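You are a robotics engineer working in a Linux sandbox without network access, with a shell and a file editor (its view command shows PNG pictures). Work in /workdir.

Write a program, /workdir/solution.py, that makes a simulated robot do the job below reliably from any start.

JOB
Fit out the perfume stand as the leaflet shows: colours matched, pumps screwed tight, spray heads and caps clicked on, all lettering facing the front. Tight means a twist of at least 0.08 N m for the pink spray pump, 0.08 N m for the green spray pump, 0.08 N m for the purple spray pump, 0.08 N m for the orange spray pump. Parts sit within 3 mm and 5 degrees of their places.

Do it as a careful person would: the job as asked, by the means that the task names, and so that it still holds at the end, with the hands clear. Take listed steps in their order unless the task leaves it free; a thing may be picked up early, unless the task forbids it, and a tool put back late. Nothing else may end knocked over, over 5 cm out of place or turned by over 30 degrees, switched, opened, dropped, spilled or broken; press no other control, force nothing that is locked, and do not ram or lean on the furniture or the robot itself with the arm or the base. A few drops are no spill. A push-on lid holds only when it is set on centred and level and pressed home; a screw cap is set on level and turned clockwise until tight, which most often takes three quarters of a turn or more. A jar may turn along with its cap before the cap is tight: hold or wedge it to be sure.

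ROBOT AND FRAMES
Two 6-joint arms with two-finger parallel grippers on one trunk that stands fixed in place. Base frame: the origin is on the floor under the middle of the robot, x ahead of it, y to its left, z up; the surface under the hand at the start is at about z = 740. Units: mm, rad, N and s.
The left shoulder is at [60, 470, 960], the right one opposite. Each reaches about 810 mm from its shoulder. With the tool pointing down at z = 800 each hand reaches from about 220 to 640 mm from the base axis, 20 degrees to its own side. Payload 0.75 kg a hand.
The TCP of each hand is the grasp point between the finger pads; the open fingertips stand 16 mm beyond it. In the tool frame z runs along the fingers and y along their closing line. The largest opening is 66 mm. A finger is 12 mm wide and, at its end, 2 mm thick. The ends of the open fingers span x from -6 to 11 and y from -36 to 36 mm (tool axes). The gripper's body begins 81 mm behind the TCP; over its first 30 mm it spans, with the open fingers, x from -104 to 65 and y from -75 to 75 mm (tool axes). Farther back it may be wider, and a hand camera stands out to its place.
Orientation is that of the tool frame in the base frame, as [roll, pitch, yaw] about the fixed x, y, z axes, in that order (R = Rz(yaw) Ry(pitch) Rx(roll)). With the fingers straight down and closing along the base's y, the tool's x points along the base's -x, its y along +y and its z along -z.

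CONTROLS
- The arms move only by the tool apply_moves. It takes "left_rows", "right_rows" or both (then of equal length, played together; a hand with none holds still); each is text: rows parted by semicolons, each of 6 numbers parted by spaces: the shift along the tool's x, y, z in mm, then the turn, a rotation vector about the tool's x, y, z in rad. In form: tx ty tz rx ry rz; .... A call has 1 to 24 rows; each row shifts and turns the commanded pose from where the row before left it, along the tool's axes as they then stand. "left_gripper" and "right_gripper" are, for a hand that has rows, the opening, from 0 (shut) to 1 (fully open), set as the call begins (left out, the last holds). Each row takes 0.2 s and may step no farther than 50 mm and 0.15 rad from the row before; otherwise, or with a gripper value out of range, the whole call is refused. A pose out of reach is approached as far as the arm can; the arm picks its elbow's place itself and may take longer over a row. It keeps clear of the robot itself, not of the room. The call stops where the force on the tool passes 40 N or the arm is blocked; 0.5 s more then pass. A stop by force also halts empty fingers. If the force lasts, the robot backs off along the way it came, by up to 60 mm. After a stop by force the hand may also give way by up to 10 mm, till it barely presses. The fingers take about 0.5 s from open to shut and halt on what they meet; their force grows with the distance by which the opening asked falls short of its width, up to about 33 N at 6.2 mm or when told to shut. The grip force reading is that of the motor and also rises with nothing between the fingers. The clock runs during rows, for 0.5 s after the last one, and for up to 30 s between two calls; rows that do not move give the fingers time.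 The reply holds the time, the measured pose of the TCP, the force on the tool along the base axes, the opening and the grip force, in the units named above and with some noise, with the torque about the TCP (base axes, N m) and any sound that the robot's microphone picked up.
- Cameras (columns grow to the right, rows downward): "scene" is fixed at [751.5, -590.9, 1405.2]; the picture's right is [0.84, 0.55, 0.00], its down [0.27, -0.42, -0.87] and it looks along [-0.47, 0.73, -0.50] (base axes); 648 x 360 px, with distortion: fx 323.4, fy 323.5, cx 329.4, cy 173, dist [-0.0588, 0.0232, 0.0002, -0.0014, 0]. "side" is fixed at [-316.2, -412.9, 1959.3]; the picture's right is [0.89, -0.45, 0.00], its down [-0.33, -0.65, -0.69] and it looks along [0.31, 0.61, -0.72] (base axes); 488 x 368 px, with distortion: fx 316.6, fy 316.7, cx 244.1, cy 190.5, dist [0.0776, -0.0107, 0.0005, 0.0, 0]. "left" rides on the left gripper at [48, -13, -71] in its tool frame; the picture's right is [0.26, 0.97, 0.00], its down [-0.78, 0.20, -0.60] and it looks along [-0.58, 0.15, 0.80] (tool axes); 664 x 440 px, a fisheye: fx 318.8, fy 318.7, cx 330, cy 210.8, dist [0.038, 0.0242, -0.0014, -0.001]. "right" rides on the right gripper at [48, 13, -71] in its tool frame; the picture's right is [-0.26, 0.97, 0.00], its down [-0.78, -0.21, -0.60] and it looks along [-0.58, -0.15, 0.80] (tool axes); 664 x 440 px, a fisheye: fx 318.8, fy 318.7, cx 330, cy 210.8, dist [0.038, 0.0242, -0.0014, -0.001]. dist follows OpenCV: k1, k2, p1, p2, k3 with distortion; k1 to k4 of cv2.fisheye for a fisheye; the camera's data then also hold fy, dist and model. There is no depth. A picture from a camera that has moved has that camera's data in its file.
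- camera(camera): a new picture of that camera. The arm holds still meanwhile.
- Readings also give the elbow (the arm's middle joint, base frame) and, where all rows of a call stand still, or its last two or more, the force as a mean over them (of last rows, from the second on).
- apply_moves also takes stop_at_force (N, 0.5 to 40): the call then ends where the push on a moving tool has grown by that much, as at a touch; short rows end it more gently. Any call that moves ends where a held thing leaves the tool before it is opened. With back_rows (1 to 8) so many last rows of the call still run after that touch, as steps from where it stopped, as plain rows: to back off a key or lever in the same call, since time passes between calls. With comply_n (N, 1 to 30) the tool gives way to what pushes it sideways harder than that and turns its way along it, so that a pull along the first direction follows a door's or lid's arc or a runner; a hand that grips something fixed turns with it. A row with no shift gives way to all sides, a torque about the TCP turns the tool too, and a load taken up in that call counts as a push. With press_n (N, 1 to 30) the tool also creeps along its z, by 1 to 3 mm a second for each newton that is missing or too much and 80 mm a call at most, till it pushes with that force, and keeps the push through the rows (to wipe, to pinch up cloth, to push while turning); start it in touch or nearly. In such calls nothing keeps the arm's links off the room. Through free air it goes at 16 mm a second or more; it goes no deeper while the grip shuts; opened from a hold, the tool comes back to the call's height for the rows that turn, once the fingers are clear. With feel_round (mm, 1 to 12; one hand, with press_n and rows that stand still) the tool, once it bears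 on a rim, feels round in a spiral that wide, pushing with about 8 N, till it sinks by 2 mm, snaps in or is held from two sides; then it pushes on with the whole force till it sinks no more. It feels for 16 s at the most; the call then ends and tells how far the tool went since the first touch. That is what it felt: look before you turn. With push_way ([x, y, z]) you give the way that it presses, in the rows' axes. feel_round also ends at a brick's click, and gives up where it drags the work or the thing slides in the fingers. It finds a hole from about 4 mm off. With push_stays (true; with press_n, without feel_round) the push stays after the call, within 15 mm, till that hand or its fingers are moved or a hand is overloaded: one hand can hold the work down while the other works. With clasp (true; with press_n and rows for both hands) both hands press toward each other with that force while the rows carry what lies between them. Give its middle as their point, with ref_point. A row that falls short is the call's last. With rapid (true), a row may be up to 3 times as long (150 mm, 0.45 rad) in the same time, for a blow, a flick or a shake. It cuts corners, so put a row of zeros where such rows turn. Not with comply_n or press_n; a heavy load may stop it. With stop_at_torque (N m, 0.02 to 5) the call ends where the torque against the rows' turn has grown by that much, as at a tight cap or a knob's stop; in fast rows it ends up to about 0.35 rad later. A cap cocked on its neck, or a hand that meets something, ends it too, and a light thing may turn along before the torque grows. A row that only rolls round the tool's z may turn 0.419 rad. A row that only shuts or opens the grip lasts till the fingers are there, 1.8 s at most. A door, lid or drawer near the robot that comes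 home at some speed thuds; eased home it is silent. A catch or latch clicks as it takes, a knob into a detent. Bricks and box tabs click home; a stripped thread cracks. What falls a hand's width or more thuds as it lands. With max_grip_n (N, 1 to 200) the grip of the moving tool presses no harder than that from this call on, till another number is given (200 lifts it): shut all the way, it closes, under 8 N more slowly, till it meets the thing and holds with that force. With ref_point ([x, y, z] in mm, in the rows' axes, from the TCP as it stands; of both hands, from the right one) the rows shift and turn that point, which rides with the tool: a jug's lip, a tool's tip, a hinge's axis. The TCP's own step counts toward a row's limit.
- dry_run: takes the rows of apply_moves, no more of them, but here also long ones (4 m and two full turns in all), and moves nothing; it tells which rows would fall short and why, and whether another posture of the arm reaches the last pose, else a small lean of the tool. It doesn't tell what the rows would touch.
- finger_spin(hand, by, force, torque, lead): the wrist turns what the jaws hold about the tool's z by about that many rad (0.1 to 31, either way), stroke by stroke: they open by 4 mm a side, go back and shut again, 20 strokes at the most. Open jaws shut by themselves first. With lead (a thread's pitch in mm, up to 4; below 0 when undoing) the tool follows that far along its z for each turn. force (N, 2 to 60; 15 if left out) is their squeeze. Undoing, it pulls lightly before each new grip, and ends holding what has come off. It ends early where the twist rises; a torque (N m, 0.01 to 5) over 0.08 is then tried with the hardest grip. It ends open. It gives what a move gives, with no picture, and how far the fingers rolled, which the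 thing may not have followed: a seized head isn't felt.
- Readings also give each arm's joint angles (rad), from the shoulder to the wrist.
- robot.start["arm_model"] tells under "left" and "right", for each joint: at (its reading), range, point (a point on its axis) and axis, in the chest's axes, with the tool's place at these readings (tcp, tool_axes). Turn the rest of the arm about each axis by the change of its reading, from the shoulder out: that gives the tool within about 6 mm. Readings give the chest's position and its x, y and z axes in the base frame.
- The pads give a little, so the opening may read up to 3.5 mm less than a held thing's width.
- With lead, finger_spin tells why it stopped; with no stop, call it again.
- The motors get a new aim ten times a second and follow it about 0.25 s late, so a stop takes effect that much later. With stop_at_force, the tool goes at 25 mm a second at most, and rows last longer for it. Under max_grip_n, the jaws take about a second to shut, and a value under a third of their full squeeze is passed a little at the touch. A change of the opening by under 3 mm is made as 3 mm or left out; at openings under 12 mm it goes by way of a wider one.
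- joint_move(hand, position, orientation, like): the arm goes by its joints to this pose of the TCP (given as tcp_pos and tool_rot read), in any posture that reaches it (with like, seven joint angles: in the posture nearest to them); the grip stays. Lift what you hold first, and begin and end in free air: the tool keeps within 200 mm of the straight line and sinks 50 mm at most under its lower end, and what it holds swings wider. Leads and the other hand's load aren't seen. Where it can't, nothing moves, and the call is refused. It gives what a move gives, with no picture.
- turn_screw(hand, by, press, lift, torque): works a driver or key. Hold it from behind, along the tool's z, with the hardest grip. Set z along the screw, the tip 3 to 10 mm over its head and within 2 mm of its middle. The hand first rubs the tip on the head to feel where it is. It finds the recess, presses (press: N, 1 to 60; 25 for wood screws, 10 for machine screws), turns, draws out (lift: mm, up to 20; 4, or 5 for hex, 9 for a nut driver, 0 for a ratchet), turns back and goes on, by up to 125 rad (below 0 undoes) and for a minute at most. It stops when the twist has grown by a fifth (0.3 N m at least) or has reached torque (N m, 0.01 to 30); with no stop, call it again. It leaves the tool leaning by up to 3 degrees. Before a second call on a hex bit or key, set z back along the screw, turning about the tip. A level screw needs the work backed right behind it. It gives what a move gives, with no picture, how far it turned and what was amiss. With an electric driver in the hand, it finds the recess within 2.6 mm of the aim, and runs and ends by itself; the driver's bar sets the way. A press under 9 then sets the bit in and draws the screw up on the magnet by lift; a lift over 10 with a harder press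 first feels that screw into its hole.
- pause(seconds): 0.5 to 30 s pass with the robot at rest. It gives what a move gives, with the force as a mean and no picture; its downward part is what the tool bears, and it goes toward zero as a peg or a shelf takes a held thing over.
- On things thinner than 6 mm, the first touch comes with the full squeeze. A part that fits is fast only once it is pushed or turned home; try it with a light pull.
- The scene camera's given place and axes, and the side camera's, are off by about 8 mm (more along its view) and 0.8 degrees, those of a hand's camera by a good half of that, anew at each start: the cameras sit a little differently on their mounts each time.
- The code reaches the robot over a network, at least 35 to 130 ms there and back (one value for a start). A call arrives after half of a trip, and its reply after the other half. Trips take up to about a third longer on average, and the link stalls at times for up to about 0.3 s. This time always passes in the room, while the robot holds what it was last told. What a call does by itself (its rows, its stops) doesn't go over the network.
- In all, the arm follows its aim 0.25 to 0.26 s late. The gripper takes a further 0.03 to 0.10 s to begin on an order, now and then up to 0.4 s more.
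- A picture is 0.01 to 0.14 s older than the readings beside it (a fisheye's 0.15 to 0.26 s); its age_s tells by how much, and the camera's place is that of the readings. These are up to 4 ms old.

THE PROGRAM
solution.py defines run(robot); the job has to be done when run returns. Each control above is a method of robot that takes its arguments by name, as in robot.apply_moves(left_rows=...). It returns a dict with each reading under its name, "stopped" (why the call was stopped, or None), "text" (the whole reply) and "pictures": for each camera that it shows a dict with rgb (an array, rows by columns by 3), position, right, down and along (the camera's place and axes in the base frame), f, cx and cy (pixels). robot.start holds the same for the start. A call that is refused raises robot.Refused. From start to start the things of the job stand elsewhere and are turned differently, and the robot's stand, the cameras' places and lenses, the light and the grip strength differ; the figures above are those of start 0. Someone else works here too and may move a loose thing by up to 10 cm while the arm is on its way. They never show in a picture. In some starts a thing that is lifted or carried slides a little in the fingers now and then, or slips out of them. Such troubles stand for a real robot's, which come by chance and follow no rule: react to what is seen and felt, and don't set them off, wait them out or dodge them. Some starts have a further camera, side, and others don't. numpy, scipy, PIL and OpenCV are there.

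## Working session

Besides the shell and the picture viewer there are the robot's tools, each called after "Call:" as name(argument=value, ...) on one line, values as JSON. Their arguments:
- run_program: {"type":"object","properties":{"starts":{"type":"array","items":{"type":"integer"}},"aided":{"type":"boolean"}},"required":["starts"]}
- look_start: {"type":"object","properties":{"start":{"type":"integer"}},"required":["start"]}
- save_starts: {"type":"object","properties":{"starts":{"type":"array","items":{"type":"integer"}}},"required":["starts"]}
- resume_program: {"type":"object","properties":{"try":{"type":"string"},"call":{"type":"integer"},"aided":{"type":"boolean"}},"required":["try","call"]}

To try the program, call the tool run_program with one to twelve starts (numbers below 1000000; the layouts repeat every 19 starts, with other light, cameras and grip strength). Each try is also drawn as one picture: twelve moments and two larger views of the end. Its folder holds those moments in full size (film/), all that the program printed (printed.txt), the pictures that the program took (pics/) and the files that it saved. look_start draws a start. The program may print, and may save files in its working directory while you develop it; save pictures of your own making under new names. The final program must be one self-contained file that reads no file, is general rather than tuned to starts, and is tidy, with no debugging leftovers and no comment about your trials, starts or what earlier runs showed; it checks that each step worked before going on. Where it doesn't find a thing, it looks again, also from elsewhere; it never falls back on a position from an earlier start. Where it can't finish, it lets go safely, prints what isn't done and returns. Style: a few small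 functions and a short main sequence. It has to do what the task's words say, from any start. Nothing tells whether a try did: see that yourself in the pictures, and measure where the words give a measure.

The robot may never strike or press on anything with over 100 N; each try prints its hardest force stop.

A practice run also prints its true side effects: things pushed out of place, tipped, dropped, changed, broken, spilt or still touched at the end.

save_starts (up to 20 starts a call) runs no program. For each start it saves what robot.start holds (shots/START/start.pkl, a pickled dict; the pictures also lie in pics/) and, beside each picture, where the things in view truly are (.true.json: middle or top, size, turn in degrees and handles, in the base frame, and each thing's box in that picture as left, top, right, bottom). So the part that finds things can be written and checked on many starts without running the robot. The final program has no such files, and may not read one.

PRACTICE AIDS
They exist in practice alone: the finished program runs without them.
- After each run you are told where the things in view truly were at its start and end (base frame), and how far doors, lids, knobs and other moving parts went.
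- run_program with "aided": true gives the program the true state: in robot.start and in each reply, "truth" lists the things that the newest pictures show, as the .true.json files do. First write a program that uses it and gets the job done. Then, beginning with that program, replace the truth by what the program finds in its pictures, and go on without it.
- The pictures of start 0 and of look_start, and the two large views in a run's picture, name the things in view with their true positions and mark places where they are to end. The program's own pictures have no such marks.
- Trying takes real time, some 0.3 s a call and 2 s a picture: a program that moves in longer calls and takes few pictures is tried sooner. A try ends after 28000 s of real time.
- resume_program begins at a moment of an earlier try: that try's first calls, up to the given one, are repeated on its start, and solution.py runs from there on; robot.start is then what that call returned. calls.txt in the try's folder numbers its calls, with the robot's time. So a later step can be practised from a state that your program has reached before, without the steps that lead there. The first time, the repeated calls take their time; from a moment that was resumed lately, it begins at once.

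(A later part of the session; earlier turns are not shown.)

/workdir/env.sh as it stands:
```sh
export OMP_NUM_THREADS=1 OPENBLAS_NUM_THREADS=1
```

```bash
cd /workdir && cat src/j_work.py src/k_main.py
```

```text
# ---------------------------------------------------------------- carrying parts to their places

# A place: poses that are all the same to a part; how far above them it meets an opening and how far above them that
# guides it; and the forces that push it home. More than one force means that it has to click.
Place = collections.namedtuple('Place', 'poses entry guided forces')
SEATS = {'bottle': (0, 20, 20, [3]), 'pump': (63, 55, 18, [2]), 'head': (77.7, 6.5, 6.5, [9, 14, 19]),
         'cap': (59.9, 32, 13, [9, 14, 19]), 'plate': (-9, 27.7, 0, [3])}
NUDGES = ((0, 0), (0, 0), (0.8, 0.3), (-0.8, -0.3), (1.3, -0.5))
THREAD, PITCH, TIGHT = 3 * np.pi, 3.2, 0.15
PLATE_TIP = rad(11)
BRUSH = 9.0  # The slot lies so near the caps that the usual margin round the hand has to be given up there.


def spun(part, pose, rolls=(0, -10, 10)):
    """The poses that differ from this one only by a turn that does not matter."""
    if part.kind not in ROUND:
        return [pose]
    if abs(pose[2, 2]) > 0.97:
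        return [pose @ frame(rad(spin) * Z) for spin in range(0, 360, 15)]
    return [pose @ frame((np.arctan2(-pose[2, 0], pose[2, 1]) + roll) * Z) for roll in rad(rolls)]


def tipping(side):
    """The name plate goes in corner first. It is held near its upper end, and pivots there until it is level."""
    pivot = shift(side * PLATE_ASIDE, 0, HANDLES['plate'][0].height)
    return pivot @ frame(-side * PLATE_TIP * Y) @ inv(pivot)


def seat_of(bench, part):
    """Where a part belongs: in the stand, or on the bottle of its colour."""
    height, *way = SEATS[part.kind]
    base = bench.stand @ (shift(*SLOT) if part.kind == 'plate' else POCKET[part.colour])
    if part.kind in ROUND and bench.parts['bottle', part.colour].fitted:
        base = bench.parts['bottle', part.colour].pose
    pose = base @ shift(z=height)
    return Place([pose @ tipping(side) for side in (1, -1)] if part.kind == 'plate' else spun(part, pose), *way)


def resting_poses(part, spots):
    """Poses of a part on bare spots of the table. The long name plate reaches from one spot to another."""
    if part.kind in PLATE_FORMS:
        return [frame(np.arctan2(*(b - a)[1::-1]) * Z, (a + b) / 2) for a, b in itertools.permutations(spots, 2) if 65 < norm(b - a) < 100]
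    yaws, middle = rad(np.arange(0, 360, 30)), part.body.mean(0) * Z
    standing = [frame(yaw * Z) for yaw in {'bottle': yaws, 'pump': []}.get(part.kind, [0])]
    side_up = np.round(np.arctan2(part.pose[2, 0], part.pose[2, 1]) / (np.pi / 2)) * np.pi / 2
    lying = [frame(yaw * Z) @ frame(rad(100.5 if part.kind == 'pump' else 90) * X) @ frame(side_up * Z) for yaw in yaws
             if part.kind == 'pump' or part.pose[2, 2] < 0.5]
    return [shift(*spot - carry(turn, middle) * [1, 1, 0] - carry(turn, part.corners)[:, 2].min() * Z) @ turn
            for spot in spots for turn in standing + lying]


def rests_for(bench, part, room):
    """Places to set a part down in between: on the bare table, or in the rack."""
    rests = [Place(spun(part, pose), 0, 0, [5 if part.kind == 'plate' else 2]) for pose in resting_poses(part, bench.bare)
             if room.gap(room.wide, shift(z=TRAY_TOP + 8), carry(pose, part.corners[::3]) * [1, 1, 0]) > 0]
    holes = [hole for hole in bench.holes if part.kind == 'pump' and room.gap(room.tight, shift(*hole), 5 * RING) > -5
             and (part is bench.held or norm(hole - part.pose[:3, 3]) > 15)]
    return rests + [Place(spun(part, shift(*hole)), 48, 11, [2]) for hole in holes]


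def place_costs(arms, part, handle, grasps, place, room):
    """For each arm and grasp, the cost at each of a place's poses. A hand that leans far seldom gets a part to click."""
    poses, opening = np.array(place.poses), handle.width + 2 * handle.spare
    level = carry(poses[0], part.body)[:, 2].min() + 0.3
    tools = (poses[None] @ grasps[:, None]).reshape(-1, 4, 4)
    costs = hand_costs(arms, tools, room, opening, level, max(place.entry + 25, 50))
    return (costs + 10 * (len(place.forces) > 1) * (tools[:, 2, 2] > -0.55)).reshape(len(arms), len(grasps), -1)


def plan(bench, part):
    """The arm, the grasp and the place for the next move of a part. After mishaps, chance helps to choose others."""
    handles, back = HANDLES[part.kind], BRUSH * bench.stand[:3, 1] * (part.kind == 'plate')
    room = Room(bench.floor - 4, bench.furniture() + [solid + back for solid in bench.solids(part)])
    grasps, extras = map(np.array, zip(*(grasps_of(part.kind, handle) for handle in handles)))
    extras = extras[:, None] + np.random.default_rng(part.moves).uniform(0, 0.6 * min(part.mishaps, 3), (2, extras.shape[1]))

    def costs(place):
        return np.array([place_costs(bench.arms, part, *way, place, room) for way in zip(handles, grasps)])

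    start = Place(spun(part, part.pose, range(-40, 41, 10)), 48 * (part.kind == 'pump' and part.pose[2, 2] > 0.9), 0, [])
    index, goal = first_leg(lambda place: (costs(place).min(-1) + extras / 2).ravel(),
                            start, start if part.kind == 'slab' else seat_of(bench, part), rests_for(bench, part, room))
    if goal is None:
        lose(part, 'cannot be carried to its place')
    i, j, k = np.unravel_index(index, extras.shape)
    part.pose, pose = (place.poses[costs(place)[i, j, k].argmin()] for place in (start, goal))
    part.handle = handles[i]
    return bench.arms[j], grasps[i, k], goal._replace(poses=[pose])


def reach_round(bench, arm, tool, handle):
    """Lowers the open fingers round a part."""
    opening = handle.width + 2 * handle.spare
    bench.move(arm, shift(z=bench.clearance(tool, max(opening, arm.opening), 20)) @ tool, opening, rest=1)
    for _ in range(4):
        miss = arm.descend(tool, handle.depth * Z, 1.3)
        if norm(miss[:2]) < 2.5 and abs(miss[2]) < 2.2:
            return
        if miss[2] > 7.5:
            break
        bench.rise(arm, 30)
    raise Blocked('the %s hand did not get to its place' % arm.side)


def squeeze(arm, part, force):
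    arm.grip(0, 6, max_grip_n=force)
    note('grip', arm.opening, arm.reply[arm.side + '_gripper_force'])
    if not -2.5 < arm.opening - part.handle.width < 1.5:
        if part.kind in PLATE_FORMS:
            lose(part, 'does not lie as it seemed to')
        raise Trouble('the fingers did not close well on the ' + part.name)


def hold_of(arm, pose, grasp):
    """A part's pose in the hand that has closed on it. The fingers centre it and turn it square to themselves."""
    off = inv(arm.tool()) @ pose @ grasp
    return frame(turn_of(off) * Y, off[:3, 3] * [1, 0, 1]) @ inv(grasp)


def pick(bench, arm, part, grasp):
    """Takes a part and lifts it clear."""
    views = bench.look_along(arm, part.pose @ grasp, carry(part.pose, part.body))
    locate(bench, part, views)
    if turn_right_way(views, part, bench.solids(part)) or any(p.pose is None and not p.searches for p in bench.parts.values()):
        raise Trouble('things are not as they seemed')
    reach_round(bench, arm, part.pose @ grasp, part.handle)
    if part.kind == 'slab':  # Its edges are so low that the fingertips have to touch what it lies on.
        arm.push(arm.tool()[2, 3] - part.handle.height, 3)
    squeeze(arm, part, part.handle.force)
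    bench.held, bench.hold, bench.slid = part, hold_of(arm, part.pose, grasp), False
    bench.rise(arm)


def let_go(bench, arm):
    part = bench.held
    arm.relax()
    bench.held, part.pose = None, part.pose if part.fitted else arm.tool() @ bench.hold
    part.last, part.inspected = part.pose, False
    arm.grip(part.handle.width + (3.6 if part.kind == 'plate' and part.fitted else 2 * part.handle.spare))
    bench.rise(arm, 45)


def lower(bench, arm, place):
    """Lowers the held part into a place and pushes it home. Gives its pose there, or None."""
    part, pose = bench.held, place.poses[0]
    for _ in range(2):
        tool = shift(z=place.entry + 2) @ pose @ inv(bench.hold)
        bench.move(arm, shift(z=max(bench.clearance(tool, arm.opening, 0) - 10, 25)) @ tool, rest=1)
        if measure_hold(bench, [bench.picture(arm)]) < 3:
            break
    heights, tool = carry(pose, part.corners)[:, 2], pose @ inv(bench.hold)
    tip = carry(bench.hold, part.corners[heights < heights.min() + 0.5].mean(0))
    miss = arm.descend(shift(z=place.entry + 2) @ tool, tip, 1 if place.entry else 3)
    if miss[2] > 7.5 or place.entry and norm(miss[:2]) > 2.5:
        return None
    return slot_in(bench, arm, place) if part.kind == 'plate' and place.entry else press_in(bench, arm, place, tip)


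def press_in(bench, arm, place, tip):
    """Goes straight on down. A pump that is nearly home is never drawn back, as it would take its bottle along."""
    pose, forces, clicks, snaps = place.poses[0], place.forces, len(place.forces) > 1, arm.snaps
    tool, last, home = pose @ inv(bench.hold), 4.5 if clicks else 2, 16 if bench.held.kind == 'pump' else 3
    try:
        for height in np.r_[np.arange(place.entry - 5, last + 3, -12), last] if place.entry else []:
            point = tip if height > place.guided else bench.hold[:3, 3]
            spot = carry(tool if height > place.guided - 6 else arm.tool(), point)
            short = arm.glide(point, np.r_[spot[:2], carry(tool, point)[2] + height])[2]
            if arm.snaps == snaps and short > (4.5 if clicks else 3) and height + short > home:
                forces = []
                break
        for force in forces:
            left = arm.push(tool[2, 3], force)
            if arm.snaps > snaps or not clicks and left < home:
                return pose
            if not -5 < left < 3:
                break
    except Blocked:
        if arm.snaps == snaps:
            raise
    arm.relax()
    return pose if arm.snaps > snaps else None


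def slot_in(bench, arm, place):
    """Wags the name plate's low corner down into the slot, feels that it is in, and levels the plate against the slot's end."""
    pose, side = place.poses[0], np.sign(place.poses[0][2, 0])
    tool, grip, ahead = pose @ inv(bench.hold), bench.held.handle.depth * Z, -side * unit(pose[:3, 0] * [1, 1, 0])
    path = arm.straight(shift(*(place.entry - 13) * Z + ahead) @ tool, 1)
    path[:, 5] += 0.016 * np.arcsin(np.sin(np.linspace(0, 4 * np.pi, len(path) + 1)[1:]))
    arm.follow(path)
    note('wagged', carry(arm.tool(), grip) - carry(tool, grip))
    twists = [arm.roll(angle, 0.025) for angle in (0.04, -0.08, 0.04)]
    note('twists', twists)
    if twists[0] - twists[1] < 0.17:
        pivot, sunk = shift(*grip), max(place.entry - arm.tool()[2, 3] + tool[2, 3], 0)
        bench.hold = pivot @ frame(side * sunk / (60 + PLATE_ASIDE) * bench.hold[:3, 1]) @ inv(pivot) @ bench.hold
        return None
    with contextlib.suppress(Blocked):  # A stiff, outstretched arm is stopped by the slot's end.
        arm.glide(grip, carry(tool, grip) + 11 * Z + 5 * ahead)
        if any(arm.glide(grip, carry(tool, grip) + 3 * Z + press * ahead)[2] < 4.5 for press in (4, 7)):
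            arm.push(tool[2, 3], place.forces[0])
    bench.hold = inv(arm.tool()) @ pose @ inv(tipping(side))
    return arm.tool() @ bench.hold


def aim_off(part, tool, attempt):
    """How far to aim beside a seat. The camera sees a held head or cap a little too near, the more so from the side."""
    across = unit(tool[:3, 1] * [1, 1, 0])
    nearer = (0.4 + 1.4 * max(-tool[2, 0], 0)) * (part.kind in ('head', 'cap'))
    return np.add(NUDGES[attempt], (nearer, 0)) @ [np.cross(Z, across), across]


def seat(bench, arm, place):
    """Puts the held part into its seat, measuring the two afresh before each attempt."""
    part = bench.held
    for attempt in range(len(NUDGES)):
        before, tool = seat_of(bench, part).poses[0], place.poses[0] @ inv(bench.hold)
        views = bench.look_along(arm, shift(z=0.3 * place.entry) @ tool)
        if measure_hold(bench, views) == np.inf and attempt:
            break
        steady = measure_stand(bench, views)
        if steady and part.kind in ROUND:
            confirm_stack(bench, views, part.colour)
        place = place._replace(poses=[seat_of(bench, part).poses[0] @ inv(before) @ place.poses[0]])
        if not steady:
            continue
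        nudge = aim_off(part, tool, attempt)
        pose = lower(bench, arm, place._replace(poses=[shift(*nudge) @ place.poses[0]]))
        if pose is not None:
            part.pose, part.fitted, part.turned, part.tight = shift(*-nudge) @ pose, True, 0.0, False
            return let_go(bench, arm)
        arm.relax()
        bench.rise(arm)
    raise Trouble('the %s does not go into its seat' % part.name)


def set_down(bench, arm, place):
    """Sets the held part down at a rest."""
    if lower(bench, arm, place) is None and (place.entry or arm.tool()[2, 3] > (place.poses[0] @ inv(bench.hold))[2, 3] + 8):
        raise Trouble('the %s does not go into its rest' % bench.held.name)
    let_go(bench, arm)


def transfer(bench, part):
    """Carries a part to its seat, or to a rest from which it gets there more easily."""
    inspect(bench, part)
    arm, grasp, place = plan(bench, part)
    final = any(np.allclose(place.poses[0], pose) for pose in seat_of(bench, part).poses)
    note('TRANSFER', part.name, arm.side, 'lean', np.degrees(np.arccos(-np.array([(p @ grasp)[2, 2] for p in (part.pose, place.poses[0])]).clip(-1, 1))), final, place.poses[0][:3, 3])
    if not final:
        pick(bench, arm, part, grasp)
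        set_down(bench, arm, place)
    elif bench.ready_for(part):
        pick(bench, arm, part, grasp)
        seat(bench, arm, place)
        check_seat(bench, arm, part)


def hand_over(bench, giver, taker):
    """The taker grips the faces of the slab that the giver holds by its edges. Only the hand that then has it stays out."""
    part, handle = bench.held, HANDLES['plate'][0]
    meeting = frame(np.pi * (giver.sign < 0) * Z, (330, 0, 980)) @ frame(-np.pi / 4 * X)
    bench.move(giver, meeting @ inv(bench.hold), rest=2)
    pose = giver.tool() @ bench.hold @ PLATE_IN_SLAB
    grasps, extras = grasps_of('plate', handle)
    gaps = norm((pose @ grasps - giver.tool())[:, :3, 3], axis=1)
    grasp = grasps[np.argmin(10 * extras + abs(taker.solve(pose @ grasps)[:, 5]) - gaps / 30)]
    bench.out.add(taker)
    with contextlib.suppress(Trouble):
        taker.grip(20)
        taker.follow(route(taker, pose @ grasp @ shift(z=-50), bench.room(), OPEN))
        taker.line(pose @ grasp, 5)
        note('meet', (inv(pose @ grasp) @ taker.tool())[:3, 3], np.degrees(turn_of(inv(pose @ grasp) @ taker.tool())))
        DBG.append(View(taker).index)
        taker.grip(0, 6, max_grip_n=handle.force)
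    note('taken', taker.opening, giver.opening, taker.reply[taker.side + '_contact_force'])
    free = giver if 0.5 < taker.opening < 4.5 else taker
    if free is giver:
        part.take_form('plate')
        part.handle, bench.hold = handle, hold_of(taker, pose, grasp)
    free.grip(36)
    free.line(free.tool() @ shift(z=-50))
    bench.park(free)
    if free is taker:
        raise Trouble('the name plate was not passed on')


def stand_up(bench, slab):
    """Gets a name plate that has fallen flat to stand on its edge."""
    inspect(bench, slab)
    giver, grasp, _ = plan(bench, slab)
    taker = next(arm for arm in bench.arms if arm is not giver)
    note('STANDUP', giver.side, slab.pose[:3, 3], np.degrees(yaw_of(slab.pose)), np.degrees(slab.pose[2, :2]), slab.evidence)
    pick(bench, giver, slab, grasp)
    hand_over(bench, giver, taker)
    put_aside(bench, taker)


def upright_grasp(bench, pump):
    """The arm and the tool pose that are most in line with a pump, with the wrist wound back. Mishaps bend the elbow more."""
    spot = carry(pump.pose, pump.handle.height * Z)
    for lean in range(15):
        for arm in sorted(bench.arms, key=lambda arm: norm(arm.shoulder - spot) - 100 * (arm in bench.out)):
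            joints = arm.solve(leaning(arm, spot, lean) @ down() @ shift(z=-pump.handle.depth))
            tool = arm.tool(np.r_[joints[:5], -2.7])
            if arm.reaches(tool, 0.1) and arm.reaches(shift(z=45) @ tool) and joints[2] > 0.52 + 0.07 * min(pump.mishaps, 3):
                note('SCREW', pump.name, arm.side, lean)
                return arm, tool
    raise Trouble('no hand can turn the ' + pump.name)


def stroke(arm, pump):
    """Turns a pump on with the hardest grip, following its thread. Gives the angle, and the twist that it ends with."""
    angle = np.clip(THREAD + 0.55 - pump.turned if pump.turned < THREAD else 0.7 * (pump.turned - THREAD), 0.38, 5.3)
    sink = np.clip(THREAD - pump.turned, 0, angle) * PITCH / 2 / np.pi
    squeeze(arm, pump, 200)
    begun = arm.joints[5]
    try:
        return angle, arm.roll(angle, 0.23 if angle > 2 else 0.1, sink)
    finally:
        share = (arm.joints[5] - begun) / angle
        pump.turned, pump.pose = pump.turned + share * angle, shift(z=-share * sink) @ pump.pose


def screw(bench, pump):
    """Turns a pump clockwise, stroke by stroke, until the fingers slip on it at their hardest grip."""
    arm, tool = upright_grasp(bench, pump)
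    grasp = shift(*-pump.pose[:3, 3]) @ tool @ shift(-PAD * (THREAD < pump.turned < THREAD + 1.5))
    views = bench.look_along(arm, tool @ frame(2.7 * Z))
    if not measure_stand(bench, views):
        raise Trouble('the stand has been moved')
    confirm_stack(bench, views, pump.colour)
    reach_round(bench, arm, shift(*pump.pose[:3, 3]) @ grasp, pump.handle)
    while True:
        angle, twist = stroke(arm, pump)
        tool = shift(*pump.pose[:3, 3]) @ grasp
        note('stroke', np.degrees(pump.turned), twist, arm.opening, arm.tool()[:3, 3] - tool[:3, 3], arm.reply['text'].partition('heard')[2])
        pump.tight = pump.turned > THREAD and twist > TIGHT
        arm.grip(31)
        if pump.turned > THREAD:
            return bench.rise(arm, 45)
        arm.roll(-angle, 0.41)
        if norm(arm.tool()[:3, 3] - tool[:3, 3]) > 1.5:
            bench.rise(arm)
            reach_round(bench, arm, tool, pump.handle)


def check_seat(bench, arm, part):
    """Looks at a part that has gone in without a click. A bottle with its label the wrong way counts as loose again."""
    if part.kind == 'plate':
        check_plate(bench, part)
    if part.kind == 'bottle':
        views = [bench.picture(arm)]
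        if not measure_stack(bench, views, part.colour):
            views = bench.look_along(arm, shift(z=-30) @ arm.tool())
            measure_stand(bench, views)
            confirm_stack(bench, views, part.colour)
        turn_right_way(views, part, bench.solids(part))
        inspect(bench, part)
        part.fitted = part.pose[:3, 1] @ bench.stand[:3, 1] > 0.9


def put_aside(bench, arm):
    """Sets the held part down nearby. If it has slid deep between the fingers, their tips may come down first."""
    part, room, chance = bench.held, bench.room(), np.random.default_rng(bench.upsets)
    rests = rests_for(bench, part, room)
    for slid in (0, 5, 10, 20):
        grasp = inv(shift(z=slid) @ bench.hold)[None]
        options = [(cost + norm(pose[:3, 3] - arm.tool()[:3, 3]) / 200 + (bench.upsets - 1) * chance.uniform(), place._replace(poses=[pose]))
                   for place in rests
                   for pose, cost in zip(place.poses, place_costs([arm], part, part.handle, grasp, place, room)[0, 0]) if cost < np.inf]
        if options:
            return set_down(bench, arm, min(options, key=lambda option: option[0])[1])
    raise Trouble('there is no place to set the %s down' % part.name)


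def recover(bench):
    """Frees the hand after a mishap: it rises clear, and sets down what it still holds, which then has to be found anew."""
    for arm in list(bench.out) if bench.upsets else []:
        part = bench.held
        arm.relax()
        arm.grip(0 if part else arm.opening + 10, 5)
        if part and arm.opening < min(part.handle.width / 2, 2.5):
            part.pose, part.last, bench.held = None, arm.tool() @ bench.hold, None
        bench.rise(arm, np.clip(920 - arm.tool()[2, 3], 0, 30))
        if bench.held:
            put_aside(bench, arm)
            part.pose = None
    bench.upsets = 0


# ---------------------------------------------------------------- the job

def next_part(bench):
    """The part to work on, in the leaflet's order. One that gives trouble waits for the others of its kind.

    A pump that lies on its side is first laid in the open, while the empty stand leaves the hands more room.
    """
    left = [part for part in bench.parts.values() if not part.done() and part.mishaps < 8 and part.moves < 18]
    for part in left:
        if part.kind == 'pump' and part.moves == part.mishaps < 3 and part.pose is not None and part.pose[2, 2] < 0.5:
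            return part
    return min(filter(bench.ready_for, left), key=lambda part: (STEPS.index(part.kind), part.mishaps // 2), default=None)


def work_on(bench, part):
    recover(bench)
    search(bench, part)
    if part.pose is None:
        raise Trouble('the %s is not to be seen' % part.name)
    (screw if part.fitted else stand_up if part.kind == 'slab' else transfer)(bench, part)


def withdraw(bench):
    recover(bench)
    for arm in bench.arms:
        bench.park(arm)


def attempt(bench, step, *arguments):
    """Does a step, and tells whether it worked."""
    try:
        step(bench, *arguments)
        return True
    except (Trouble, bench.arms[0].robot.Refused, ValueError, IndexError, cv2.error) as trouble:
        note('TROUBLE', trouble, '' if isinstance(trouble, Trouble) else traceback.format_exc())
        print(trouble)
        bench.upsets += 1
        return False


def run(robot):
    bench = Bench(robot)
    surveyed = any(attempt(bench, survey) for _ in range(2))
    while surveyed and next_part(bench):
        part = next_part(bench)
        part.moves += 1
        part.mishaps += not attempt(bench, work_on, part)
    any(attempt(bench, withdraw) for _ in range(3))
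    print('Not done:', ', '.join(part.name for part in bench.parts.values() if not part.done()) or 'nothing')
```

```bash
cd /workdir && . ./env.sh && cat build.sh && cat exp/lim.py && ./build.sh dev exp/lim.py && wc -l solution.py
```

```text
#!/bin/sh
# build.sh final | dev [extra files]
cd /workdir
if [ "$1" = final ]; then cat src/*.py | grep -v -E '^\s*(note\(|DBG\.)' > solution.py
else shift; cat src/*.py exp/log.py "$@" > solution.py; fi
python -m py_compile solution.py && wc -l solution.py
LIMIT = 2200
2008 solution.py
2008 solution.py
```

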